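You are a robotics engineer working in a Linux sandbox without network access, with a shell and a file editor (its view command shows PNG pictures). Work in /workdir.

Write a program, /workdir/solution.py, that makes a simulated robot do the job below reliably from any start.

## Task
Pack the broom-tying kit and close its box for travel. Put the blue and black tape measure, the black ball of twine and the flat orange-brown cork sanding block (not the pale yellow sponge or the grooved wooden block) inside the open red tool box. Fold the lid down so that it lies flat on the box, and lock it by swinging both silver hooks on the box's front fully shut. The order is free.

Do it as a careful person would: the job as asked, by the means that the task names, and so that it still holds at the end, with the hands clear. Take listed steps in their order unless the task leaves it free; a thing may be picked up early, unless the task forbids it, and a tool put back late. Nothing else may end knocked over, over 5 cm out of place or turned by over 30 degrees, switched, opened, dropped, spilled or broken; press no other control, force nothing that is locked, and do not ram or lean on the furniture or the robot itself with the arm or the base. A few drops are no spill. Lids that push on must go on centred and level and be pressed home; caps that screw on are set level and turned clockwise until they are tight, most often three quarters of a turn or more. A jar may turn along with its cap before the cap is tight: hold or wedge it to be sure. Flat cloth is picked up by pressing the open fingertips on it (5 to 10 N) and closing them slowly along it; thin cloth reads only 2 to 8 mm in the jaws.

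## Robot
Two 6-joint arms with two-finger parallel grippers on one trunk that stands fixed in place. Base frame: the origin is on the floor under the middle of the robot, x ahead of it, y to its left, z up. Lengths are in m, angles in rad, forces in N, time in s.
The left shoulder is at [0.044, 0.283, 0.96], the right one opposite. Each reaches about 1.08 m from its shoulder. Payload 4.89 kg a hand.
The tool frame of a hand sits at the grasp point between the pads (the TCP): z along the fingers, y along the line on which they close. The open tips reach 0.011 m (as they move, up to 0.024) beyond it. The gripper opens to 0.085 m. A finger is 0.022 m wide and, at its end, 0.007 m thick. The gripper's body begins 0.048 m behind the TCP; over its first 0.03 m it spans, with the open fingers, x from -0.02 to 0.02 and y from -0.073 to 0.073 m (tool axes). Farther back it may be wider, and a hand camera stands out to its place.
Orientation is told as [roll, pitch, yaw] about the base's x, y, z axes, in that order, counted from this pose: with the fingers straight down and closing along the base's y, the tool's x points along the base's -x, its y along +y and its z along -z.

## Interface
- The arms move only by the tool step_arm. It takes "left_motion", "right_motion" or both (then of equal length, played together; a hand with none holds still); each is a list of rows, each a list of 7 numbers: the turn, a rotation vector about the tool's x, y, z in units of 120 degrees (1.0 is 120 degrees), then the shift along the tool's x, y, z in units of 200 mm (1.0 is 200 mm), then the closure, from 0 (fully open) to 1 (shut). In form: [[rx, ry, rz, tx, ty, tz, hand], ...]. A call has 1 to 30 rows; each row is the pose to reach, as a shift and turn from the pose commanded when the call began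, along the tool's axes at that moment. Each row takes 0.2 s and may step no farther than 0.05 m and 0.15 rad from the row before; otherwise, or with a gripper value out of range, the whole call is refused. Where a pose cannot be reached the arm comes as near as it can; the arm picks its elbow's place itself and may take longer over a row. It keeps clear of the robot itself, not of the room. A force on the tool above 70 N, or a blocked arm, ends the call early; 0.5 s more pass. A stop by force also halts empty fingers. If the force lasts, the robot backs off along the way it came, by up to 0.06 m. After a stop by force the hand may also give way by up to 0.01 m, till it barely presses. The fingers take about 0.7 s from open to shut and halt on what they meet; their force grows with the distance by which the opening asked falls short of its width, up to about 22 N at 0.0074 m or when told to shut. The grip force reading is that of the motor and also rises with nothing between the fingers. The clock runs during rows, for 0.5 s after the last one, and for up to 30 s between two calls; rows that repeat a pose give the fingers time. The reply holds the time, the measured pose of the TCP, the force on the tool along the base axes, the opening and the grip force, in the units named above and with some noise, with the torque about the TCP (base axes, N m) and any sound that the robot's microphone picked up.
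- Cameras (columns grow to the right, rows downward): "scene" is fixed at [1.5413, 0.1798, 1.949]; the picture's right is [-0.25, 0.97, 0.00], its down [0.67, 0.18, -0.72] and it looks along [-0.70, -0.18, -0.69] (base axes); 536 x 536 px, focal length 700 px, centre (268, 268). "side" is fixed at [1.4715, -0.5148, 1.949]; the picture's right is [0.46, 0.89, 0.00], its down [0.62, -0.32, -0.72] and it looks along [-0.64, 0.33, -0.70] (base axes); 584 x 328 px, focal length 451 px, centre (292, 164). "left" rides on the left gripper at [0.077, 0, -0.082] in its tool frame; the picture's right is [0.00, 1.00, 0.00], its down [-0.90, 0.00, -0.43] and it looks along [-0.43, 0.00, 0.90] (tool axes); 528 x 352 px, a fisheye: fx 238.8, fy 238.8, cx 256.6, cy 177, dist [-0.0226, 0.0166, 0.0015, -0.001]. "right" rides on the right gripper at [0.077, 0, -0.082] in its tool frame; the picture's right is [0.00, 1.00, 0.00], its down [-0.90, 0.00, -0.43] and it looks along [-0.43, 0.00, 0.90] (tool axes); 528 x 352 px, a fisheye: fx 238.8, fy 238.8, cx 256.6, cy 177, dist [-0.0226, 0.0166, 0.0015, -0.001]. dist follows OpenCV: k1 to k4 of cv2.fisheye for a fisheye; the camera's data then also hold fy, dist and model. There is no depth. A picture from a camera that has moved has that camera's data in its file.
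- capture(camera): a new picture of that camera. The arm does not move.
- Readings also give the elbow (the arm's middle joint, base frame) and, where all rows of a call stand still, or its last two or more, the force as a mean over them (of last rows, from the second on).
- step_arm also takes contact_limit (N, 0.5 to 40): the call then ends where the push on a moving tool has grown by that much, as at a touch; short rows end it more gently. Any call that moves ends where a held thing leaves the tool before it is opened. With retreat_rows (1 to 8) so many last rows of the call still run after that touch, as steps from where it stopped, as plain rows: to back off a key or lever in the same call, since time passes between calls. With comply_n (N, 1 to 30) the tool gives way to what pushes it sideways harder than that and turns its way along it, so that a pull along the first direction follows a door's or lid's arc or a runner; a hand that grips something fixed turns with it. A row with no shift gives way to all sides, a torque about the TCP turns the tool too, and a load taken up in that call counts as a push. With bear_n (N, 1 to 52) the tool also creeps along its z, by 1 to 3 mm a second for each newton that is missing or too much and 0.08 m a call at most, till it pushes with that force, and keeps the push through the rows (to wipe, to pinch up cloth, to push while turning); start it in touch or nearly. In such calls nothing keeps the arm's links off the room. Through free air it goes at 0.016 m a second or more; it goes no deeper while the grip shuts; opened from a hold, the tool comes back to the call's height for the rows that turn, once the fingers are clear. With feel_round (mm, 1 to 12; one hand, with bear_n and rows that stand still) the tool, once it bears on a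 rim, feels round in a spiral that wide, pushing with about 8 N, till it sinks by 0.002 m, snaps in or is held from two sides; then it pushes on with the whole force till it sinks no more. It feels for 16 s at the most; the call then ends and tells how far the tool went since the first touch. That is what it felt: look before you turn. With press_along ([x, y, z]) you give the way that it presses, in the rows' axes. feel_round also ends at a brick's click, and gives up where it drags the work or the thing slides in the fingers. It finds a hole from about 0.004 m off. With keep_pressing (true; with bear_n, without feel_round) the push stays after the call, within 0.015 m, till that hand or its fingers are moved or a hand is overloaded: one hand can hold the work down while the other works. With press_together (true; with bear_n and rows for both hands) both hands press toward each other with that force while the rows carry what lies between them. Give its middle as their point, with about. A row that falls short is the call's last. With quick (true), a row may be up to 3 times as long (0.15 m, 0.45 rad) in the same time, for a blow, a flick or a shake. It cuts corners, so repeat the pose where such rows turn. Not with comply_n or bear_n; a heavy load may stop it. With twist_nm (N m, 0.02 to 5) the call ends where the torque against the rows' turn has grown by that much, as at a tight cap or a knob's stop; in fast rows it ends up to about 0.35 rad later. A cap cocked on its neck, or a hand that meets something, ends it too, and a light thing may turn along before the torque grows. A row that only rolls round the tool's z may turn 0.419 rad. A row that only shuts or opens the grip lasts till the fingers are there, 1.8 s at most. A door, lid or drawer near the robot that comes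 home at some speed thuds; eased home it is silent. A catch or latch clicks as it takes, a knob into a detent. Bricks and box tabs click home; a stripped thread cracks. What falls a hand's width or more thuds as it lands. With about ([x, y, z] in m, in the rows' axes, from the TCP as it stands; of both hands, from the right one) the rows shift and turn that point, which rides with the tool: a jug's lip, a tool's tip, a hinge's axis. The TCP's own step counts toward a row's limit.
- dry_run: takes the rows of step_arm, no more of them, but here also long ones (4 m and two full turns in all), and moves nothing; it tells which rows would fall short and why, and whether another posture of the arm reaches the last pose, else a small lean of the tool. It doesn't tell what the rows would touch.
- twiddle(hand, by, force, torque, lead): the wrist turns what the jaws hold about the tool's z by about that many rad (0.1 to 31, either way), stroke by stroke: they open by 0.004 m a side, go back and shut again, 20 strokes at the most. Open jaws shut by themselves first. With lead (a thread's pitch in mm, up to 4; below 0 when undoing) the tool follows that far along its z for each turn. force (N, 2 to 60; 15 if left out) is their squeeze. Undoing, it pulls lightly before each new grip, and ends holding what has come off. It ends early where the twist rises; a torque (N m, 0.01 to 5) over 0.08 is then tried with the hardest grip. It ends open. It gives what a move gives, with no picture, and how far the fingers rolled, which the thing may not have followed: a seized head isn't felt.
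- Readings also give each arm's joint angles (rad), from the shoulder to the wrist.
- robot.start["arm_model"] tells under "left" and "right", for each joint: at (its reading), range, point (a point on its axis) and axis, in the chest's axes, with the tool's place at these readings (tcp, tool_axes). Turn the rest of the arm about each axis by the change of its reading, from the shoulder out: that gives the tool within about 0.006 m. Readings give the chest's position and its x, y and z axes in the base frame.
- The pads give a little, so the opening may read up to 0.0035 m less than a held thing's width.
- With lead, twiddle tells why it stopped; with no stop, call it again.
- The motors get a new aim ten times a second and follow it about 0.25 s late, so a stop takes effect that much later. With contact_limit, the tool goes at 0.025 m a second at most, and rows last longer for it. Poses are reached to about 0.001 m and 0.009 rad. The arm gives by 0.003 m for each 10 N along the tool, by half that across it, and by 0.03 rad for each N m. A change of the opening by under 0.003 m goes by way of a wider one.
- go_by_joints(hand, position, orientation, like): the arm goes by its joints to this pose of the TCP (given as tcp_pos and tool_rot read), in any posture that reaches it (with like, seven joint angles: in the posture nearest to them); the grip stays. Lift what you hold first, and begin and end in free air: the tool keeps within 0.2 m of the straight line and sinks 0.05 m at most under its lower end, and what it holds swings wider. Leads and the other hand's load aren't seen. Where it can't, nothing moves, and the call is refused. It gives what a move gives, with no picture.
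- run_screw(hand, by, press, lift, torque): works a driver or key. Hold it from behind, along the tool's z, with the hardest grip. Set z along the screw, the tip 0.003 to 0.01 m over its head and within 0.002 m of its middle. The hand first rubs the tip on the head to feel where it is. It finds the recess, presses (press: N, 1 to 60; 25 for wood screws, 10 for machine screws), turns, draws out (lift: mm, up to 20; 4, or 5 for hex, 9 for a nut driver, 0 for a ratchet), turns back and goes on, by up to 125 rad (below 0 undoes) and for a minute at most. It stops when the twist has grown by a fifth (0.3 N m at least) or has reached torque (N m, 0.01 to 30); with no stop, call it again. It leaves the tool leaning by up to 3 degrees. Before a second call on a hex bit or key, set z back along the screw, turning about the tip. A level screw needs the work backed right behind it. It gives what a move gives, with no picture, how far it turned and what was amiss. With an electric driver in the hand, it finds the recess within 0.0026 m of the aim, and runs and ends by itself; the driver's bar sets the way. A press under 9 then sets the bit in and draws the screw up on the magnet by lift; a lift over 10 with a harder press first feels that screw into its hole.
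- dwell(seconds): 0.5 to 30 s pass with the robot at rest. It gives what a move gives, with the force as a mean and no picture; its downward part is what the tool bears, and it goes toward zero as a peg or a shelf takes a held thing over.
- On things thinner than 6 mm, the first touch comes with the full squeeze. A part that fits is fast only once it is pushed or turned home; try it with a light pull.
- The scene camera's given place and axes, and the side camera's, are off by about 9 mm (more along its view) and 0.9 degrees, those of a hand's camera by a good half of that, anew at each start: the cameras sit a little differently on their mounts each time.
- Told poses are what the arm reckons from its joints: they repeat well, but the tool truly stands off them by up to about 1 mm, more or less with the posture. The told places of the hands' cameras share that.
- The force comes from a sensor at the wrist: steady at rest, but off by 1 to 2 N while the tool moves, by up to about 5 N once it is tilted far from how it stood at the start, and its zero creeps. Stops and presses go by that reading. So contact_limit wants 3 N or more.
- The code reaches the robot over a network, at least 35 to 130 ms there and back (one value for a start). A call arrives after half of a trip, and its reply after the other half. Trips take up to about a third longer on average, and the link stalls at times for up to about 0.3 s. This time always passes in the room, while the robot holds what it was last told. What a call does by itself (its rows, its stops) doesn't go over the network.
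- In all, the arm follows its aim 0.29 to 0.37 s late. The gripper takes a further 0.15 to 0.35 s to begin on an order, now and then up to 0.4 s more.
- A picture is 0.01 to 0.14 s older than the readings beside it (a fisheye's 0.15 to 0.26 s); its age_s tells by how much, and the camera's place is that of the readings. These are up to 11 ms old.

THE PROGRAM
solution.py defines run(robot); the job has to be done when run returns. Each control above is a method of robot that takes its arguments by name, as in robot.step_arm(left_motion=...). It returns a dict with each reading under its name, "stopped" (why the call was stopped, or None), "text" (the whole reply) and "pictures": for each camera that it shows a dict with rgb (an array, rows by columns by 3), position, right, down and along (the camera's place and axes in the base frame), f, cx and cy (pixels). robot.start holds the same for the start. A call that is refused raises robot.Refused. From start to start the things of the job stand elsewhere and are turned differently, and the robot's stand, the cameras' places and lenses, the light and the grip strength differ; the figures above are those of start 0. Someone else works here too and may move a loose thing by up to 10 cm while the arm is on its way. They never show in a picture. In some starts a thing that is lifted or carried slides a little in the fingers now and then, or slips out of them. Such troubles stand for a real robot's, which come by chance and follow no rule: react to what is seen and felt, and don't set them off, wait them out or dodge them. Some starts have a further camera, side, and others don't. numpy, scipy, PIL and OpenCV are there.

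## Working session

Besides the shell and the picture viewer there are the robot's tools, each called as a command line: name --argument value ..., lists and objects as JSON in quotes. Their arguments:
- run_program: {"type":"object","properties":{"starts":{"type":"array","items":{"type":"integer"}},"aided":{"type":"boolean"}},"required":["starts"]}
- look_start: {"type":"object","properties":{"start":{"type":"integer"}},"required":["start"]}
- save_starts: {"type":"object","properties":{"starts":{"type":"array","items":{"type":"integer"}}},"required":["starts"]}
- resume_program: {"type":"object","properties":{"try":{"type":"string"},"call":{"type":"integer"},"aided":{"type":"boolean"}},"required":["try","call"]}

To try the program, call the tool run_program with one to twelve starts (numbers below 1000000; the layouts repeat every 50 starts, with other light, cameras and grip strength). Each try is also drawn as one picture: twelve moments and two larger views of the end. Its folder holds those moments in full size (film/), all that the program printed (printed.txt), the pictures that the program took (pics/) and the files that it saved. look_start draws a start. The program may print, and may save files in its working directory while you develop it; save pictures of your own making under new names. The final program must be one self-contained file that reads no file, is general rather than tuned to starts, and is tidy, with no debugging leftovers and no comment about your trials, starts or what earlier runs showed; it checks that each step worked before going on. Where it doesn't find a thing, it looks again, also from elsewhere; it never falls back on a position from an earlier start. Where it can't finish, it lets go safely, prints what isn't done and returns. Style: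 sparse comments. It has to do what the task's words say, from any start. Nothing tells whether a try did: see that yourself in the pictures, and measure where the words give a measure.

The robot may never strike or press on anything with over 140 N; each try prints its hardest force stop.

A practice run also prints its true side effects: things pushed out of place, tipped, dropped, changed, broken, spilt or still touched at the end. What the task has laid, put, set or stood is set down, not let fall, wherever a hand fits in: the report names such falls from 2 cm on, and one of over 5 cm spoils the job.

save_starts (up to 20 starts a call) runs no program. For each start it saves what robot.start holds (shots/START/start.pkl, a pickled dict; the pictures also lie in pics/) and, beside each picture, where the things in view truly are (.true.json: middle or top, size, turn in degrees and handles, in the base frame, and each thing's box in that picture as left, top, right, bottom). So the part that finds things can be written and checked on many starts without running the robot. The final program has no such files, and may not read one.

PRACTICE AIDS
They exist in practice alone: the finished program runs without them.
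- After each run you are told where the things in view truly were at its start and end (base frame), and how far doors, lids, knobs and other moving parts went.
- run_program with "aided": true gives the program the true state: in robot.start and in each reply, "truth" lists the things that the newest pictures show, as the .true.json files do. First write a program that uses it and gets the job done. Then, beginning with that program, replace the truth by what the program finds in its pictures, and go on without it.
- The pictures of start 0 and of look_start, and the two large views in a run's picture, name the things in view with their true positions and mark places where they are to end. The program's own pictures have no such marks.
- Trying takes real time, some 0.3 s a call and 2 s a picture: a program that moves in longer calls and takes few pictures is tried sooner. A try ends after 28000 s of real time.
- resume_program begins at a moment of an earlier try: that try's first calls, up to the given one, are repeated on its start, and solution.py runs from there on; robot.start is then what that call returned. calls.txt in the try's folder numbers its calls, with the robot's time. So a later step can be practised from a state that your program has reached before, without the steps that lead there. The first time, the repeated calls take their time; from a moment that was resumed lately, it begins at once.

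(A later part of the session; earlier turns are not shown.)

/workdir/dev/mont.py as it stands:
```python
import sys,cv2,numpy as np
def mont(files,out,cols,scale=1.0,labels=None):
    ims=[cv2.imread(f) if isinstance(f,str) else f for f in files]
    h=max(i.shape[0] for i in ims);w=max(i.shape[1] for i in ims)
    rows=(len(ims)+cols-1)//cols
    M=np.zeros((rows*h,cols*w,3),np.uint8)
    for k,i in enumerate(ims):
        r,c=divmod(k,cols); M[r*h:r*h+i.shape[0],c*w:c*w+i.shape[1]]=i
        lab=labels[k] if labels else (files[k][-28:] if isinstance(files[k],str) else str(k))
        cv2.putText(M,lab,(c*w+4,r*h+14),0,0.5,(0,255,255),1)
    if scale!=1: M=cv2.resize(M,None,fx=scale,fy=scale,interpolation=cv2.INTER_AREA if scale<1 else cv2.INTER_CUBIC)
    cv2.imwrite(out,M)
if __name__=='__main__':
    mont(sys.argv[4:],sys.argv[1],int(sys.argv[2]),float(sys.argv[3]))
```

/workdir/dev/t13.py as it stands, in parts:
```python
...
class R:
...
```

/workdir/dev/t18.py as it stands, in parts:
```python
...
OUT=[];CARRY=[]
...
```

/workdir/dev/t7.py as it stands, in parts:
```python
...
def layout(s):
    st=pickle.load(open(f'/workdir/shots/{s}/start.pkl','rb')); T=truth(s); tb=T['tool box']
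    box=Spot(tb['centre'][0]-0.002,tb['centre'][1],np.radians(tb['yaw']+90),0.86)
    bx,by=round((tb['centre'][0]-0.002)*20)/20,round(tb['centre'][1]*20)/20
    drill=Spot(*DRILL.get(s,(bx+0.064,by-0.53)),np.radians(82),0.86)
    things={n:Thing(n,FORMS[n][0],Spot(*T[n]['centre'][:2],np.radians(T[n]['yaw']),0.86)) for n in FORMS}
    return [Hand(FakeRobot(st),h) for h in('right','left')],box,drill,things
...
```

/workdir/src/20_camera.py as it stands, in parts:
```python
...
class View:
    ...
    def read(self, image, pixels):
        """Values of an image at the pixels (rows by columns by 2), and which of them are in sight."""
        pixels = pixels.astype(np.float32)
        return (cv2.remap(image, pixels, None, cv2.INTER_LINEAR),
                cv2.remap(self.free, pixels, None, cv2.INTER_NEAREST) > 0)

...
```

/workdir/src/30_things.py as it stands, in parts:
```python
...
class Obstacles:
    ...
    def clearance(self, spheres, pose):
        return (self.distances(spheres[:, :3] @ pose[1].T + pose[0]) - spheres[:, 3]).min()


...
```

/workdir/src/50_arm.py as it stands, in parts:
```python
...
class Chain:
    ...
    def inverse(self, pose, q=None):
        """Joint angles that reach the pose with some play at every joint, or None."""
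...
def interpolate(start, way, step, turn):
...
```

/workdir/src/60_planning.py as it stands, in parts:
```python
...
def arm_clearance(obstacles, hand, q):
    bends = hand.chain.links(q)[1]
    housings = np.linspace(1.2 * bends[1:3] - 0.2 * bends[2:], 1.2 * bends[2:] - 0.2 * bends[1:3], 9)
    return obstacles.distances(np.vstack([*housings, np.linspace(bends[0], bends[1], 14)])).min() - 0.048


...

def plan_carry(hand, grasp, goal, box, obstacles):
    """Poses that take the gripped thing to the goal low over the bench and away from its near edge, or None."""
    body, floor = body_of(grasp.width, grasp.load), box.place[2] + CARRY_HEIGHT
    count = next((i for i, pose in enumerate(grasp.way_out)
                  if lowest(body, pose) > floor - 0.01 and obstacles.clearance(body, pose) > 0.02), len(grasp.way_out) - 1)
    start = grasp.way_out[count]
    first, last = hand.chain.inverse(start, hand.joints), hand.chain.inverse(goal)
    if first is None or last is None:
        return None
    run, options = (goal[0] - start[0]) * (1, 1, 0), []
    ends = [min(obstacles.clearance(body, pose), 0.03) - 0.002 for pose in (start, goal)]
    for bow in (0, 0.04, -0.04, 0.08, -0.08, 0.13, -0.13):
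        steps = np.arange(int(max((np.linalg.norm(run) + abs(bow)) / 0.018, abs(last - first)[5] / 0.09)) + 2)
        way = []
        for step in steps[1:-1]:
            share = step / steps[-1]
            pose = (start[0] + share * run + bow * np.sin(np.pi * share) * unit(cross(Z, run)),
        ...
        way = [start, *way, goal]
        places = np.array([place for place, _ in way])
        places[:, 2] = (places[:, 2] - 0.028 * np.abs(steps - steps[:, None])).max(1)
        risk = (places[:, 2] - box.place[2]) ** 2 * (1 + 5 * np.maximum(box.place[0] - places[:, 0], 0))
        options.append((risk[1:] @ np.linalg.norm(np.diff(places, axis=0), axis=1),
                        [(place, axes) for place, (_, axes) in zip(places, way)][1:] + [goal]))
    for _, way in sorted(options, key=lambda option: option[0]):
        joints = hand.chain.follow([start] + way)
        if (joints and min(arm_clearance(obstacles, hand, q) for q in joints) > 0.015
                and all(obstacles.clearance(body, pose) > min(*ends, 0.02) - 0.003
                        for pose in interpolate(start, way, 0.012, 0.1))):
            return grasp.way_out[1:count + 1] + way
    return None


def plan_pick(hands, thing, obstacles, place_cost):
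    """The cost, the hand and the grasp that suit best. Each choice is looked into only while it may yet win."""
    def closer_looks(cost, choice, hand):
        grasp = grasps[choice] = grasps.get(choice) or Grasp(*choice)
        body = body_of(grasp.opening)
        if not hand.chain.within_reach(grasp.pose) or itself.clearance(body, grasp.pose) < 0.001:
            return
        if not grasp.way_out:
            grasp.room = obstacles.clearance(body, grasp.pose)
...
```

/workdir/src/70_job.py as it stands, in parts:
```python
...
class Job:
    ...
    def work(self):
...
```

```bash
cd /workdir; cat src/70_job.py
```

```text
# ---------------------------------------------------------------- the job

# Viewpoints as (x, y, z, pitch, yaw) of the tool; those of the box count from the box.
VIEWPOINTS = {
    'left': [(0.55, 0.15, 1.22, 0, 0), (0.55, 0.22, 1.2, 0, 1), (0.55, 0.3, 1.14, -0.55, 0),
             (0.55, 0.4, 1.2, 0, -1), (0.5, 0.5, 1.22, 0, -0.6)],
    'right': [(0.55, -0.1, 1.2, 0, 0), (0.62, -0.15, 1.2, 0, -1), (0.52, -0.25, 1.14, -0.55, 0),
              (0.62, -0.35, 1.2, 0, 1), (0.55, -0.42, 1.2, 0, 0)]}
FURTHER_VIEWPOINTS = {
    'left': [(0.68, 0.1, 1.23, 0, -1.4), (0.68, 0.3, 1.23, 0, 1.4), (0.42, 0.2, 1.15, 0.2, 0), (0.65, 0.55, 1.2, 0, 0)],
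    'right': [(0.42, -0.1, 1.15, 0.2, 0), (0.74, -0.1, 1.21, 0, -1.5), (0.76, -0.25, 1.19, -0.2, 0),
              (0.6, -0.6, 1.17, 0, 0.8), (0.42, -0.45, 1.15, 0.2, 0)]}
BOX_VIEWPOINTS = [(-0.03, 0.08, 0.35, 0, 0.9), (-0.03, -0.08, 0.35, 0, -0.9), (-0.2, 0, 0.28, -0.4, 0)]
PARKED = {'left': (0.42, 0.58, 1.27, 0, -0.3), 'right': (0.42, -0.6, 1.27, 0, 0.3)}
HOOK_NAMES = 'right hook', 'left hook'


class Setback(Exception):
    """A step didn't work out, and the scene has to be looked at again."""


def viewpoint(x, y, z, pitch, yaw):
    return vec(x, y, z), tool_axes(0, pitch, yaw)


def likeness(a, b):
    """1 for two poses that put the fingers in the same places, 2 if they also hold the hand alike."""
    if np.linalg.norm(a[0] - b[0]) > 0.012 or abs(a[1][:, 1] @ b[1][:, 1]) < 0.98:
        return 0
    return 1 + (np.linalg.norm(turn_between(a[1], b[1])) < 0.3)


def lid_pose(box, degrees, side, depth=0.019, gap=0.0):
    """The open fingers astride the lid's front wall: one pushes it from behind (side 1) or bears its rim (side -1)."""
    lean = np.radians(np.interp(degrees, (5, 50, 62, 105), (55, 40, 38, 27)))
    axes = spin(Y, -lean) @ tool_axes(0, 0, np.pi / 2)
    edge = swung_lid(vec(-LID_LENGTH, 0, LID_DEPTH * (side > 0)), np.radians(degrees))
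    across = side * (MAX_OPENING / 2 - gap) * vec(np.cos(lean), 0, np.sin(lean))
    return box.out(edge + (depth - 0.011) * axes[:, 2] - across), box.axes @ axes


def hook_pose(box, pivot, slope, degrees, back=0.0):
    """The shut fingers behind the tab of a hook that stands at that angle."""
    tip = pivot + spin(X, np.radians(degrees)) @ vec(-0.01, -0.019, 0.05)
    axes = spin(X, np.radians(min(degrees, 45))) @ tool_axes(0, slope - np.pi / 2, 0)
    return box.out(tip - (0.024 + back) * axes[:, 2]), box.axes @ axes


class Job:
    def __init__(self, robot):
        self.hands = self.right, self.left = Hand(robot, 'right'), Hand(robot, 'left')
        self.troubles = Setback, robot.Refused
        self.bench = self.box = self.drill = None
        self.lid_angle = LID_OPEN
        self.things, self.expected, self.unconfirmed, self.shunned = {}, {}, [], []
        self.handled, self.packed, self.locked = set(), set(), set()

    # ------------------------------------------------------------ getting about

    def fixtures(self):
        return box_solids(self.box, self.lid_angle) + drill_solids(self.drill) if self.box else []

    def solids(self, without=None):
        return self.fixtures() + [thing.solid for name, thing in self.things.items() if name != without]

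    def other(self, hand):
        return self.left if hand is self.right else self.right

    def travel(self, hand, pose):
        obstacles = Obstacles(self.solids() + arm_solids(self.other(hand)))
        goal, body = hand.chain.inverse(pose), body_of(hand.opening, hand.load)
        floor = self.bench + 0.06 if self.box else 1.07
        route = None if goal is None else find_route(hand, goal, body, obstacles, floor)
        if route is None:
            raise Setback(f'no free way for the {hand.name} hand')
        if ROUTE[0] < 0.03: NOTE('route', ROUTE)
        if not hand.move(route + [pose], step=0.045 if hand.load is None else 0.03, turn=0.14):
            raise Setback(f'the {hand.name} hand was stopped on its way')

    def park(self, hand):
        pose = viewpoint(*PARKED[hand.name])
        if np.linalg.norm(hand.pose[0] - pose[0]) > 0.02:
            self.travel(hand, pose)

    def can_follow(self, hand, way):
        joints, obstacles = hand.chain.follow(way), Obstacles(self.solids())
        return joints and all(arm_clearance(obstacles, hand, q) > 0.01
                              and hand.chain.links(q)[1][:, 2].min() > self.bench + 0.08 for q in joints)

    # ------------------------------------------------------------ looking

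    def pictures(self, hand, poses):
        self.park(self.other(hand))
        if hand.opening < 0.08:
            hand.set_opening(MAX_OPENING)
        views = []
        for pose in poses:
            inward = unit((hand.chain.points[0] - pose[0]) * (1, 1, 0))
            nearer = (shifted(pose, step * inward) for step in np.arange(0, 0.2, 0.02))
            pose = next((near for near in nearer if hand.chain.inverse(near) is not None), pose)
            try:
                self.travel(hand, pose)
            except Setback as setback:
                print('Missed a viewpoint:', setback)
            views.append(hand.look())
        return views

    def survey(self):
        """Finds everything anew; looks from further viewpoints if something is missing."""
        views, score = [], 0.0
        for viewpoints in (VIEWPOINTS, FURTHER_VIEWPOINTS):
            for hand in (self.left, self.right):
                views += self.pictures(hand, [viewpoint(*point) for point in viewpoints[hand.name]])
            if self.bench is None:
                height, agreeing = calibrate(views, [hand.camera for hand in self.hands])
                NOTE('calibrated', height, agreeing)
                if agreeing < 100:
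                    continue
                self.bench = height
            box, score, lid_angle = max(((*find_box(views, self.bench, angle), angle) for angle in (LID_OPEN, 0)),
                                        key=lambda found: found[1])
            NOTE('box', box, score, lid_angle)
            if score < 0.15:
                continue
            self.box, self.lid_angle, self.drill = box, lid_angle, find_drill(views, self.bench) or self.drill
            NOTE('drill', self.drill, DBG)
            if lid_angle == 0 or self.find_things(views + (self.look_at_box() if self.handled else [])):
                return
        if score < 0.15:
            raise Setback('the tool box was not found')

    def belied(self, thing):
        return any(other.name == thing.name and np.linalg.norm(other.centre - thing.centre) < 0.006
                   for other in self.unconfirmed)

    def credence(self, thing):
        """A sighting's score, with what is known from before."""
        near = np.linalg.norm(thing.centre - self.expected.get(thing.name, np.inf)) < 0.15
        tipped = thing.form.tipped * (0.04 if thing.name in self.handled else 0.12)
        return thing.score - tipped + (-0.15 if self.belied(thing) else 0.15 * near)

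    def find_things(self, views):
        """A thing that was set down in the box counts as packed unless it is clearly seen elsewhere."""
        obstacles = Obstacles(self.fixtures())
        for name in FORMS:
            found = sorted(sightings(name, views, self.box, obstacles), key=self.credence, reverse=True)
            NOTE('found', *found[:1], '| next', *[t for t in found if np.linalg.norm(t.centre - found[0].centre) > 0.04][:1])
            leaves = found and name in self.packed and not inside(self.box, found[0].centre)
            if found and self.credence(found[0]) > (0.58 if leaves else 0.44):
                self.note(found[0])
            elif name not in self.packed:
                self.things.pop(name, None)
        return len(self.things) == len(FORMS)

    def note(self, thing):
        self.things[thing.name], self.expected[thing.name] = thing, thing.centre
        (self.packed.add if inside(self.box, thing.centre) else self.packed.discard)(thing.name)

    def check_box(self, views, lid_angles):
        """The box and its lid's angle as new pictures show them, near where the box was."""
        box, score, lid_angle = max(((*fit(views, box_bodies(angle), self.box, ((5, 0.008), (1.5, 0.002)), pull=200), angle)
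                                     for angle in lid_angles), key=lambda found: found[1])
        NOTE('box check', box, score, lid_angle)
        if score < (0.12 if len(views) > 1 else 0.07) or np.linalg.norm(box.place - self.box.place) > 0.015:
            raise Setback('the box is not where it was')
        return box, lid_angle

    def look_at_box(self):
        poses = [viewpoint(*point) for point in BOX_VIEWPOINTS]
        views = self.pictures(self.left, [(self.box.out(place), self.box.axes @ axes) for place, axes in poses])
        self.box, self.lid_angle = self.check_box(views, (LID_OPEN, 0))
        return views

    def check_thing(self, thing, view):
        """The thing as a new picture shows it, or None if the picture can't tell."""
        views = clear_views([view], Obstacles(self.solids(thing.name)), thing.spot.place)
        seen = fit_thing(thing.name, thing.form, views, thing.spot) if views else None
        NOTE('check', seen)
        return seen

    # ------------------------------------------------------------ packing

    def next_thing(self, names):
        """The thing that the others hinder least; of equals, the one that is hardest to get at."""
        def hindrance(name):
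            among, alone = (min(plan_pick(self.hands, self.things[name], Obstacles(solids), lambda *_: 0)[0], 20)
                            for solids in (self.solids(name), self.fixtures()))
            return among - 1.2 * alone + 50 * (among == 20)
        return min(names, key=hindrance) if len(names) > 1 else names[0]

    def best_place(self, hand, grasp):
        name = grasp.thing.name
        keep_free = sum(forms[0].size[:2].min() + 0.05 for other, forms in FORMS.items()
                        if other != name and other not in self.packed)
        return plan_place(hand, grasp, self.box, Obstacles(self.solids(name)), keep_free, self.shunned)

    def plan(self, name, hands):
        costs = {}

        def further_cost(hand, grasp):
            kind = hand.name, round(grasp.width, 2), grasp.tilt
            if kind not in costs:
                costs[kind] = self.best_place(hand, grasp)[0]
            return costs[kind] + 1.5 * sum(likeness(grasp.pose, pose) for pose in self.shunned)

        cost, hand, grasp = plan_pick(hands, self.things[name], Obstacles(self.solids(name)), further_cost)
        if grasp is None:
            raise Setback(f'no room to grip the {name}')
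        NOTE('plan', name, hand.name, cost, grasp.width, grasp.opening, np.degrees(grasp.tilt), grasp.room)
        return hand, grasp

    def hover(self, name):
        """Brings a hand over the thing, until a picture from there agrees with the plan."""
        hands = self.hands
        for _ in range(4):
            hand, grasp = self.plan(name, hands)
            hands = hand, self.other(hand)
            self.park(self.other(hand))
            hand.set_opening(grasp.opening)
            try:
                self.travel(hand, grasp.way_out[-1])
            except Setback:
                self.shunned.append(grasp.pose)
                raise
            seen = self.check_thing(grasp.thing, hand.look())
            if seen and seen.score < 0.4 and not self.belied(grasp.thing):
                self.unconfirmed.append(grasp.thing)
                raise Setback(f'the {name} is not where it was')
            if seen is None or seen.score < 0.4 or apart(seen, grasp.thing) < 0.004:
                break
            self.note(seen)
        return hand, grasp

    def grip(self, hand, grasp):
        thing, trouble = grasp.thing, None
        hand.move(grasp.way_out[-2::-1], step=0.005, contact_limit=5)
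        view = hand.look().past(Obstacles(self.solids(thing.name)), thing.centre)
        seen = fit_thing(thing.name, thing.form, [view], thing.spot)
        NOTE('at grasp', seen, apart(seen, thing))
        if (seen.score < 0.25 or np.linalg.norm(seen.centre - thing.centre) > 0.015) and not self.belied(thing):
            self.unconfirmed.append(thing)
            trouble = f'the {thing.name} is not where it was'
        elif np.linalg.norm(hand.pose[0] - grasp.pose[0]) > 0.006:
            self.shunned.append(grasp.pose)
            trouble = f'the fingers met something on their way to the {thing.name}'
        else:
            self.handled.add(thing.name)
            hand.set_opening(grasp.width - SQUEEZE)
            if not self.holds(hand, grasp) or hand.opening > grasp.width + 0.006:
                self.shunned.append(grasp.pose)
                hand.set_opening(grasp.opening)
                trouble = f'the fingers did not close on the {thing.name}'
        if trouble:
            self.withdraw(hand, grasp.way_out)
            raise Setback(trouble)
        hand.load = grasp.load
        del self.things[thing.name]

    def withdraw(self, hand, way_out):
        nearest = int(np.argmin([np.linalg.norm(place - hand.pose[0]) for place, _ in way_out]))
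        hand.move(way_out[nearest + 1:] or way_out[-1:], step=0.015)

    def holds(self, hand, grasp):
        return hand.opening > grasp.width - SQUEEZE + 0.004 and 'left the tool' not in (hand.reply['stopped'] or '')

    def check_hold(self, hand, grasp, way_out):
        """If the thing is gone, the hand rises clear of it, by the way out where that is near."""
        if not self.holds(hand, grasp):
            hand.load = None
            self.expected[grasp.thing.name] = vec(*hand.pose[0][:2], grasp.thing.centre[2])
            if min(np.linalg.norm(place - hand.pose[0]) for place, _ in interpolate(way_out[0], way_out, 0.01, 1)) < 0.02:
                self.withdraw(hand, way_out)
            else:
                self.rise(hand)
            raise Setback(f'the {grasp.thing.name} slipped out of the fingers')

    def rise(self, hand):
        pose, body, obstacles = hand.pose, body_of(hand.opening), Obstacles(self.solids())
        while lowest(body, pose) < self.bench + 0.12 and obstacles.clearance(body, shifted(pose, 0.01 * Z)) > 0.012:
            pose = shifted(pose, 0.01 * Z)
        hand.move([pose], step=0.02)

    def lower(self, hand, pose):
        """Lowers the load toward the pose till it rests. Returns how far above the pose that is."""
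        opening = hand.opening
        if hand.move([shifted(pose, 0.018 * Z)], step=0.005, contact_limit=5):
            hand.move([shifted(pose, -0.012 * Z)], step=0.0012, contact_limit=3.5)
        if hand.pose[0][2] > pose[0][2] + 0.005 and hand.opening > opening - 0.004:
            hand.move([shifted(pose, -0.012 * Z)], step=0.0012, contact_limit=6)
        return hand.pose[0][2] - pose[0][2]

    def release(self, hand, way_out):
        hand.set_opening(hand.opening + RELEASE + 0.002)
        hand.load = None
        self.withdraw(hand, way_out)

    def put_in(self, hand, grasp, pose, carry):
        way_out = [pose, shifted(pose, OVER_RIM / 2), shifted(pose, OVER_RIM)]
        try:
            if not hand.move(carry or grasp.way_out[1:], step=0.03):
                raise Setback(f'the {hand.name} hand was stopped on its way')
            if not carry:
                self.travel(hand, way_out[-1])
        finally:
            self.check_hold(hand, grasp, grasp.way_out)
        self.check_box([hand.look()], [LID_OPEN])
        gap = self.lower(hand, pose)
        NOTE('set down', hand.pose[0] - pose[0])
        self.check_hold(hand, grasp, way_out)
        if gap > 0.04:
            hand.move(way_out[-1:], step=0.015)
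            self.check_hold(hand, grasp, way_out)
            raise Setback('something is in the way in the box')
        self.release(hand, way_out)
        points = grasp.load @ pose[1].T + pose[0]
        yaw = grasp.turn + np.arctan2(-pose[1][0, 1], pose[1][1, 1])
        spot = Spot(*(points.min(0) + points.max(0))[:2] / 2, yaw, self.bench + BOX_FLOOR)
        thing = Thing(grasp.thing.name, grasp.thing.form, spot)
        seen = self.check_thing(thing, hand.look())
        self.note(seen if seen and seen.score > 0.35 else thing)

    def put_back(self, hand, grasp):
        try:
            self.travel(hand, grasp.way_out[-1])
            hand.move(grasp.way_out[-2::-1], step=0.003, contact_limit=5)
        finally:
            self.check_hold(hand, grasp, grasp.way_out)
        self.release(hand, grasp.way_out)
        self.note(grasp.thing)

    def let_go(self):
        """Sets down what a hand still holds, right where it is."""
        for hand in self.hands:
            if hand.load is not None:
                start = hand.pose
                depth = lowest(spheres_of(hand.load), start) - self.bench
                self.lower(hand, shifted(start, -depth * Z))
                self.release(hand, [start])

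    def pack(self):
        self.survey()
        while len(self.packed) < len(FORMS):
            names = [name for name in self.things if name not in self.packed]
            if not names or self.lid_angle == 0:
                raise Setback('not found: ' + ', '.join(sorted(set(FORMS) - self.packed)))
            hand, grasp = self.hover(self.next_thing(names))
            pose = self.best_place(hand, grasp)[1]
            if pose is None:
                raise Setback(f'no room in the box for the {grasp.thing.name}')
            carry = plan_carry(hand, grasp, shifted(pose, OVER_RIM), self.box, Obstacles(self.solids(grasp.thing.name)))
            NOTE('carry', carry and np.array([p[0] for p in carry[::3]]))
            self.grip(hand, grasp)
            try:
                self.put_in(hand, grasp, pose, carry)
            finally:
                if hand.load is not None:
                    self.shunned.append(pose)
                    self.put_back(hand, grasp)
        self.find_things(self.look_at_box())
        if len(self.packed) < len(FORMS):
            raise Setback('a thing is outside the box')

    # ------------------------------------------------------------ closing

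    def close_lid(self):
        pose = functools.partial(lid_pose, self.box)
        ready, astride = pose(105, 1, -0.04, 0.01), pose(105, 1, gap=0.01)
        push, bear = [pose(a, 1) for a in range(105, 61, -3)], [pose(a, -1) for a in range(48, 7, -3)]
        hand = next((hand for hand in (self.left, self.right) if self.can_follow(hand, [ready] + bear[::4])), None)
        if hand is None:
            raise Setback('the lid is out of reach')
        self.park(self.other(hand))
        hand.set_opening(MAX_OPENING)
        self.travel(hand, ready)
        if hand.move([astride], step=0.005, contact_limit=5) and hand.move(push) and hand.move(bear):
            hand.move([pose(5, -1, 0.012), pose(3.6, -1, 0.007)], step=0.003)
            hand.move([pose(0.5, -1, 0), pose(-1, -1, -0.004)], step=0.001)
            self.lid_angle = 0
        hand.back_off(0.05)
        self.look_at_box()
        if self.lid_angle:
            raise Setback('the lid is not down')

    def shut_hook(self, pivot):
        """Pushes a hook round to its stop. Returns whether it felt the stop, and a picture of the box's front."""
        for hand, slope in itertools.product(self.hands, np.radians((45, 35, 55))):
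            pose = functools.partial(hook_pose, self.box, pivot, slope)
            approach, retreat = [pose(45, 0.12), pose(78, 0.05)], [pose(8), pose(8, 0.07)]
            if self.can_follow(hand, approach + [pose(a) for a in (78, 45, 15, -9)] + retreat):
                break
        else:
            raise Setback('a hook is out of reach')
        self.park(self.other(hand))
        hand.set_opening(0)
        self.travel(hand, approach[0])
        if not (hand.move(approach[1:], step=0.025) and hand.move([pose(78)], step=0.005, contact_limit=5)):
            hand.back_off(0.07)
            raise Setback('the fingers met something on their way to a hook')
        if hand.move([pose(a) for a in range(75, 11, -3)], contact_limit=6):
            hand.move([pose(a) for a in range(11, -10, -1)], contact_limit=4)
        reached = min(range(-9, 79), key=lambda a: np.linalg.norm(pose(a)[0] - hand.pose[0]))
        NOTE('hook felt', reached)
        hand.move([pose(reached + 8), pose(reached + 8, 0.04), retreat[-1]], step=0.015)
        hand.set_opening(MAX_OPENING)
        return reached < 10, hand.look()

    def lock(self):
        for name, pivot in zip(HOOK_NAMES, HOOK_PIVOTS):
            if name not in self.locked:
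                felt, view = self.shut_hook(pivot)
                angle = hook_angle(view, self.check_box([view], [0])[0], pivot)
                NOTE('hook seen', angle and np.degrees(angle), DBG)
                if not felt or angle is None or angle > np.radians(5):
                    raise Setback(f'the {name} is not fully shut')
                self.locked.add(name)

    # ------------------------------------------------------------ all of it

    def undone(self):
        return ([f'the {name} is not in the box' for name in FORMS if name not in self.packed]
                + ['the lid is not down'] * bool(self.lid_angle)
                + [f'the {name} is not shut' for name in HOOK_NAMES if name not in self.locked])

    def attempt(self, again):
        self.let_go()
        if self.lid_angle:
            self.pack()
        elif again:
            self.survey()
            self.look_at_box()
        if self.lid_angle:
            self.close_lid()
        self.lock()

    def work(self):
        for count in range(12):
            try:
                self.attempt(count > 0)
                break
            except self.troubles as trouble:
                print('Setback:', trouble)
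                NOTE('SETBACK', trouble)
        for step in (self.let_go, *(functools.partial(self.park, hand) for hand in self.hands)):
            try:
                step()
            except self.troubles as trouble:
                print('Setback:', trouble)
        print('Not done: ' + '; '.join(self.undone()) if self.undone() else 'Done: packed, closed and locked.')


def run(robot):
    Job(robot).work()
```

```bash
cd /workdir; cat dev/t18.py; cat dev/lib.py; cat dev/mk.sh dev/tr.sh; ls runs
```

```text
from lib import *
from t7 import layout, jiggle
src=open('/workdir/dev/t13.py').read(); exec(src[src.index('class R:'):src.index('seen=set()')])
OUT=[];CARRY=[]
class FV:
    def past(s,*a): return s
Hand.look=lambda s:FV()
def NOTE(*a):
    if a[0]=='route': a[1][1] and OUT.append(f'R{a[1][0]}/{a[1][1]}')
    if a[0]=='plan': OUT.append(f'{a[1][:4]}:{a[2][0]},r{min(a[7],.099)*1000:.0f}')
    if a[0]=='carry': OUT.append('NOCARRY' if a[1] is None else f'c{len(a[1])*3}/{(a[1][:,2]>0.98).mean():.1f}/{a[1][:,2].max()-0.86:.2f}'); CARRY.append(a[1])
    if a[0]=='SETBACK': OUT.append(f'!!{a[1]}')
Job.survey=lambda s:[s.pictures(h,[viewpoint(*p) for p in VIEWPOINTS[h.name]]) for h in (s.left,s.right)]
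Job.find_things=lambda s,v:True; Job.check_thing=lambda s,t,v:None
def fit_thing(n,f,v,sp): return Thing(n,f,sp,0.7)
def hook_angle(*a): return 0.001
import lib; lib.NOTE,lib.fit_thing,lib.hook_angle=NOTE,fit_thing,hook_angle
_pick=Job.grip; _play=Hand.play
def pick(s,h,g): h.w=g.width; _pick(s,h,g)
def play2(s,poses,**o):
    if o.get('contact_limit')==3.5: poses=[shifted(poses[-1],0.012*Z)]
    r=_play(s,poses,**o)
    if getattr(s,'w',0) and (1-s.closure)*MAX_OPENING<s.w: s.reply[s.name+'_grip_width']=s.w
    return r
_rel=Job.release
def rel(s,h,w): _rel(s,h,w); h.w=0
Job.grip=pick; Hand.play=play2; Job.release=rel
import io,contextlib
if __name__=='__main__':
  for s in map(int,sys.argv[1:]):
    L=layout(s%50)
    if s>=50: jiggle(s,*L)
    hands,box,drill,things=L; OUT.clear(); t=time.time()
    j=Job(R(hands[0].robot.start)); j.box,j.drill,j.bench,j.things=box,drill,0.86,things
    with contextlib.redirect_stdout(io.StringIO()) as f: j.work()
    extra=[l for l in f.getvalue().split('\n') if l and not l.startswith(('Done','Setback'))]
    print(s,*OUT[:12],*extra[:4],round(time.time()-t),flush=True)
import glob,json,os,sys,pickle,time
import numpy as np,cv2
sys.path.insert(0,'/workdir/dev')
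from mont import mont
from summ import truth
for _f in sorted(glob.glob('/workdir/src/[0-8]*.py')): exec(compile(open(_f).read(),_f,'exec'))
def load(f,camera=None,opening=0.085):
    d=json.load(open(f.replace('.png','.json'))); d['rgb']=cv2.imread(f)[...,::-1].copy()
    v=View(d,camera or Camera(),gripper_parts(opening)); v.file=f; return v
def loadrun(run):
    M={h:Camera() for h in('left','right')}
    return {h:[load(f,M[h]) for f in sorted(glob.glob(f'/workdir/runs/{run}/pics/*_{h}.png'))] for h in M},M
def bgr(v): return np.clip(v.rgb[...,::-1],0,255).astype(np.uint8).copy()
def wire(im,v,pts,col=(0,255,0),k=1,off=(0,0)):
    # pts: 8 corners from corners()
    for a in range(8):
        for b in (1,2,4):
            if a&b: continue
            line(im,v,pts[a],pts[a|b],col,k,off)
def line(im,v,a,b,col=(0,255,0),k=1,off=(0,0)):
    p=(v.project(np.linspace(a,b,12))-off+0.5)*k-0.5
    cv2.polylines(im,[np.round(p*8).astype(np.int32)],False,col,1,cv2.LINE_AA,3)
def crop(v,c,w,h,k,gain=1):
    p=np.round(v.project(np.array(c,float))).astype(int)-(w//2,h//2)
    im=cv2.warpAffine(np.clip(bgr(v)*float(gain),0,255).astype(np.uint8),np.array([[1,0,-p[0]],[0,1,-p[1]]],float),(w,h))
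    return cv2.resize(im,None,fx=k,fy=k,interpolation=cv2.INTER_CUBIC),p
DRILL={0:(0.814,-0.38),1:(0.814,-0.38),5:(0.814,-0.43),14:(0.814,-0.33),19:(0.714,-0.38),22:(0.714,-0.38),26:(0.714,-0.38),29:(0.714,-0.329),32:(0.714,-0.38),38:(0.764,-0.43)}
def calrun(s,run='004'):
    V,M=loadrun(f'{run}_start{s}'); f=f'/workdir/dev/cal/{run}_{s}.pkl'
    if not os.path.exists(f):
        t=time.time(); h,n=calibrate(V['left'][1:6]+V['right'][1:6],[M['left'],M['right']])
        print('cal',s,round(h,4),n,round(time.time()-t,1),M['left'].neutral.round(2),M['right'].neutral.round(2))
        pickle.dump((h,{k:(M[k].mount,M[k].neutral) for k in M}),open(f,'wb'))
    h,d=pickle.load(open(f,'rb'))
    for k in V:
        M[k].mount,M[k].neutral=d[k]
        for v in V[k]: v.update()
    return h,V
S4=[0,1,5,14,19,22,26,29,32,38]
def draw(im,v,pts,col=(0,255,0),k=1,off=(0,0)):
    p,n=v.outline(pts,80); p=(p-off+0.5)*k-0.5
    for q in p: cv2.circle(im,tuple(np.round(q*8).astype(int)),4,col,-1,cv2.LINE_AA,3)
def looks(run):
    """views of a run as the program saw them"""
    d=f'/workdir/runs/{run}' if os.path.exists(f'/workdir/runs/{run}') else glob.glob(f'/workdir/runs/{run}*')[0]
    L=pickle.load(open(d+'/looks.pkl','rb')); fs=[f for f in sorted(glob.glob(d+'/pics/*.png'),key=lambda f:int(os.path.basename(f).split('_')[0])) if not os.path.basename(f).startswith('000_')]
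    C={h:Camera() for h in('left','right')}
    for n,o,l,m,t in L: C[n].mount,C[n].neutral=m,t
    class Lazy:
        def __init__(s): s.c={}; s.L=L; s.fs=fs
        def __len__(s): return len(L)
        def __getitem__(s,i):
            if isinstance(i,slice): return [s[k] for k in range(*i.indices(len(L)))]
            i%=len(L)
            if i not in s.c:
                n,o,l,_,_=L[i]; f=fs[i]; assert f.endswith(n+'.png'),(f,n)
                p=json.load(open(f.replace('.png','.json'))); p['rgb']=cv2.imread(f)[...,::-1].copy()
                s.c[i]=View(p,C[n],gripper_parts(o)+([] if l is None else [l])); s.c[i].file=f
            return s.c[i]
    return Lazy()
def notes(run):
    """(index of the last look, text) for each note"""
    d=f'/workdir/runs/{run}'; out=[]; k=-1
    for l in open(d+'/trace.txt'):
        if l.startswith('# look'): k=int(l.split()[2])
        elif l.startswith('#'): out.append((k,l[2:].strip()))
    return out
def spot_in(text,z=0.8606):
    import re
    x,y,a=map(float,re.search(r'\(([-\d.]+),([-\d.]+),([-\d.]+)\)',text).groups()); return Spot(x,y,np.radians(a),z)
#!/bin/bash
cd /workdir; for f in src/[0-8]*.py $1; do cat $f; echo; echo; done > solution.py
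#!/bin/bash
# notes and stops of runs
for d in "$@"; do echo "== $d"; grep -v "^# look" $d/trace.txt | grep -E "^#|stopped|heard|left the|leaves|reach" | sed -e 's/: the force on the tool changed.*/ TOUCH/' -e "s/{'contact_limit': /L/" | cut -c1-${W:-170}; done
003_start0
004_start0
004_start1
004_start14
004_start19
004_start22
004_start26
004_start29
004_start32
004_start38
004_start5
005_start0
006_start0
007_start0
008_start1
009_start2
009_start21
010_start0
010_start2
010_start3
010_start4
010_start5
010_start6
011_start10
011_start11
011_start12
011_start13
011_start14
011_start7
011_start8
011_start9
```

```bash
cd /workdir/dev; export OMP_NUM_THREADS=1 OPENBLAS_NUM_THREADS=1; cat > t19.py <<'EOF'
from t18 import *
import lib
src=open('/workdir/src/60_planning.py').read()
f=src[src.index('def plan_carry'):src.index('def plan_pick')]
f=f.replace("    if first is None or last is None:\n","    print('ik',None if first is None else first.round(2),None if last is None else last.round(2),start[0].round(3),goal[0].round(3),file=sys.stderr)\n    if first is None or last is None:\n")
f=f.replace("        if (joints and min(","        print('  opt',bool(joints),joints and round(min(arm_clearance(obstacles, hand, q) for q in joints),3),round(min(obstacles.clearance(body, pose) for pose in interpolate(start, way, 0.012, 0.1)),3),np.round(ends,3),[hand.chain.inverse(p) is not None for p in way].count(False),file=sys.stderr)\n        if (joints and min(")
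exec(f,lib.__dict__)
for s in map(int,sys.argv[1:]):
    L=layout(s%50)
    hands,box,drill,things=L; OUT.clear(); t=time.time()
    j=Job(R(hands[0].robot.start)); j.box,j.drill,j.bench,j.things=box,drill,0.86,things
    with contextlib.redirect_stdout(io.StringIO()) as f: j.work()
    print(s,*OUT[:12],flush=True)
EOF
timeout 500 python t19.py 4 7 15 20 2>&1 | cut -c1-200
```

```text
ik [-0.26  0.31  1.76  1.83  1.3   0.83] [ 0.6   1.04  0.36  1.76  1.64 -2.95] [ 0.609 -0.358  0.926] [0.765 0.2   1.052]
  opt False None 0.028 [0.028 0.028] 7
  opt False None 0.028 [0.028 0.028] 7
  opt False None 0.028 [0.028 0.028] 7
  opt False None 0.027 [0.028 0.028] 5
  opt False None 0.027 [0.028 0.028] 7
  opt False None 0.028 [0.028 0.028] 7
  opt False None 0.027 [0.028 0.028] 8
ik [0.07 0.25 1.91 2.16 1.57 0.1 ] [ 0.47  1.01  0.32  1.33  1.57 -1.1 ] [ 0.581 -0.251  0.914] [0.75  0.08  1.038]
  opt True 0.088 0.029 [0.028 0.028] 0
ik [-0.4   0.36  1.74  2.15  1.46 -1.18] [0.37 0.79 0.7  1.45 1.68 1.94] [ 0.674 -0.506  0.924] [ 0.75  -0.04   1.048]
  opt True 0.077 0.03 [0.028 0.028] 0
4 tape:r,r33 NOCARRY sand:r,r92 c30/0.6/0.18 ball:r,r59 c39/0.3/0.19
ik [ 0.16  0.39  1.71  2.1   1.57 -1.97] [ 0.63  0.95  0.44  1.39  1.57 -0.94] [ 0.631 -0.191  0.914] [0.65  0.18  1.038]
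  opt True 0.082 0.015 [0.026 0.028] 0
  opt True 0.082 0.016 [0.026 0.028] 0
  opt True 0.082 0.015 [0.026 0.028] 0
  opt True 0.082 0.016 [0.026 0.028] 0
  opt True 0.082 0.017 [0.026 0.028] 0
  opt False None 0.017 [0.026 0.028] 8
  opt False None 0.018 [0.026 0.028] 20
ik [-0.02  0.17  1.96  2.13  1.57 -0.26] [ 0.51  0.65  0.94  1.58  1.57 -1.07] [ 0.567 -0.295  0.928] [0.65  0.06  1.052]
  opt True 0.088 0.029 [0.028 0.028] 0
ik [-0.31 -0.07  2.25  2.23  1.46 -1.17] [0.42 0.53 1.13 1.61 1.68 1.99] [ 0.492 -0.391  0.924] [ 0.65  -0.04   1.048]
  opt True 0.093 0.03 [0.028 0.028] 0
7 sand:r,r34 NOCARRY tape:r,r39 c27/0.6/0.19 ball:r,r99 c39/0.3/0.19
ik [ 0.22  0.29  1.9   2.36  1.4  -0.78] [ 0.67  1.    0.37  1.59  1.45 -0.5 ] [ 0.589 -0.124  0.924] [0.66  0.258 1.052]
  opt True 0.095 0.013 [0.022 0.028] 0
  opt True 0.111 0.011 [0.022 0.028] 0
  opt True 0.12 0.011 [0.022 0.028] 0
  opt True 0.098 0.015 [0.022 0.028] 0
  opt True 0.12 0.013 [0.022 0.028] 0
  opt True 0.12 0.013 [0.022 0.028] 0
  opt False None 0.017 [0.022 0.028] 14
ik [-0.01  0.21  1.96  2.17  1.57  0.55] [ 0.58  0.8   0.72  1.51  1.57 -0.99] [ 0.574 -0.289  0.914] [0.65  0.13  1.038]
  opt True 0.072 0.027 [0.028 0.028] 0
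ik [-0.49 -0.22  2.38  2.24  1.48 -0.89] [0.48 0.61 0.99 1.55 1.68 2.06] [ 0.443 -0.447  0.924] [0.65  0.01  1.048]
  opt True 0.095 0.031 [0.028 0.028] 0
15 tape:r,r23 NOCARRY sand:r,r65 c30/0.5/0.18 ball:r,r99 c36/0.2/0.19
ik [0.55 0.38 1.97 2.85 1.75 0.31] [ 0.48  1.01  0.46  1.73  1.11 -1.03] [ 0.557 -0.009  0.915] [0.75  0.21  1.041]
  opt True 0.084 -0.002 [0.028 0.028] 0
  opt True 0.103 -0.001 [0.028 0.028] 0
  opt True 0.105 0.001 [0.028 0.028] 0
  opt True 0.078 -0.001 [0.028 0.028] 0
  opt True 0.105 0.002 [0.028 0.028] 0
  opt True 0.105 0.004 [0.028 0.028] 0
  opt True 0.105 0.007 [0.028 0.028] 0
ik [ 0.22  0.21  1.89  1.97  1.78 -0.99] [ 0.51  0.82  0.71  1.74  1.69 -2.64] [ 0.524 -0.23   0.927] [0.75  0.09  1.052]
  opt True 0.121 0.027 [0.028 0.028] 0
ik [-0.35  0.21  1.9   2.01  1.5  -2.57] [0.43 0.9  0.5  1.34 1.68 2.  ] [ 0.581 -0.448  0.924] [0.75  0.01  1.048]
  opt True 0.075 0.029 [0.028 0.028] 0
20 sand:r,r50 NOCARRY tape:r,r99 c33/0.5/0.19 ball:r,r99 c54/0.3/0.19
```

```bash
cd /workdir; cp solution.py dev/solution_011.py; dev/mk.sh; python -c "import ast;ast.parse(open('solution.py').read())"; wc -l solution.py
```

```text
1492 solution.py
```

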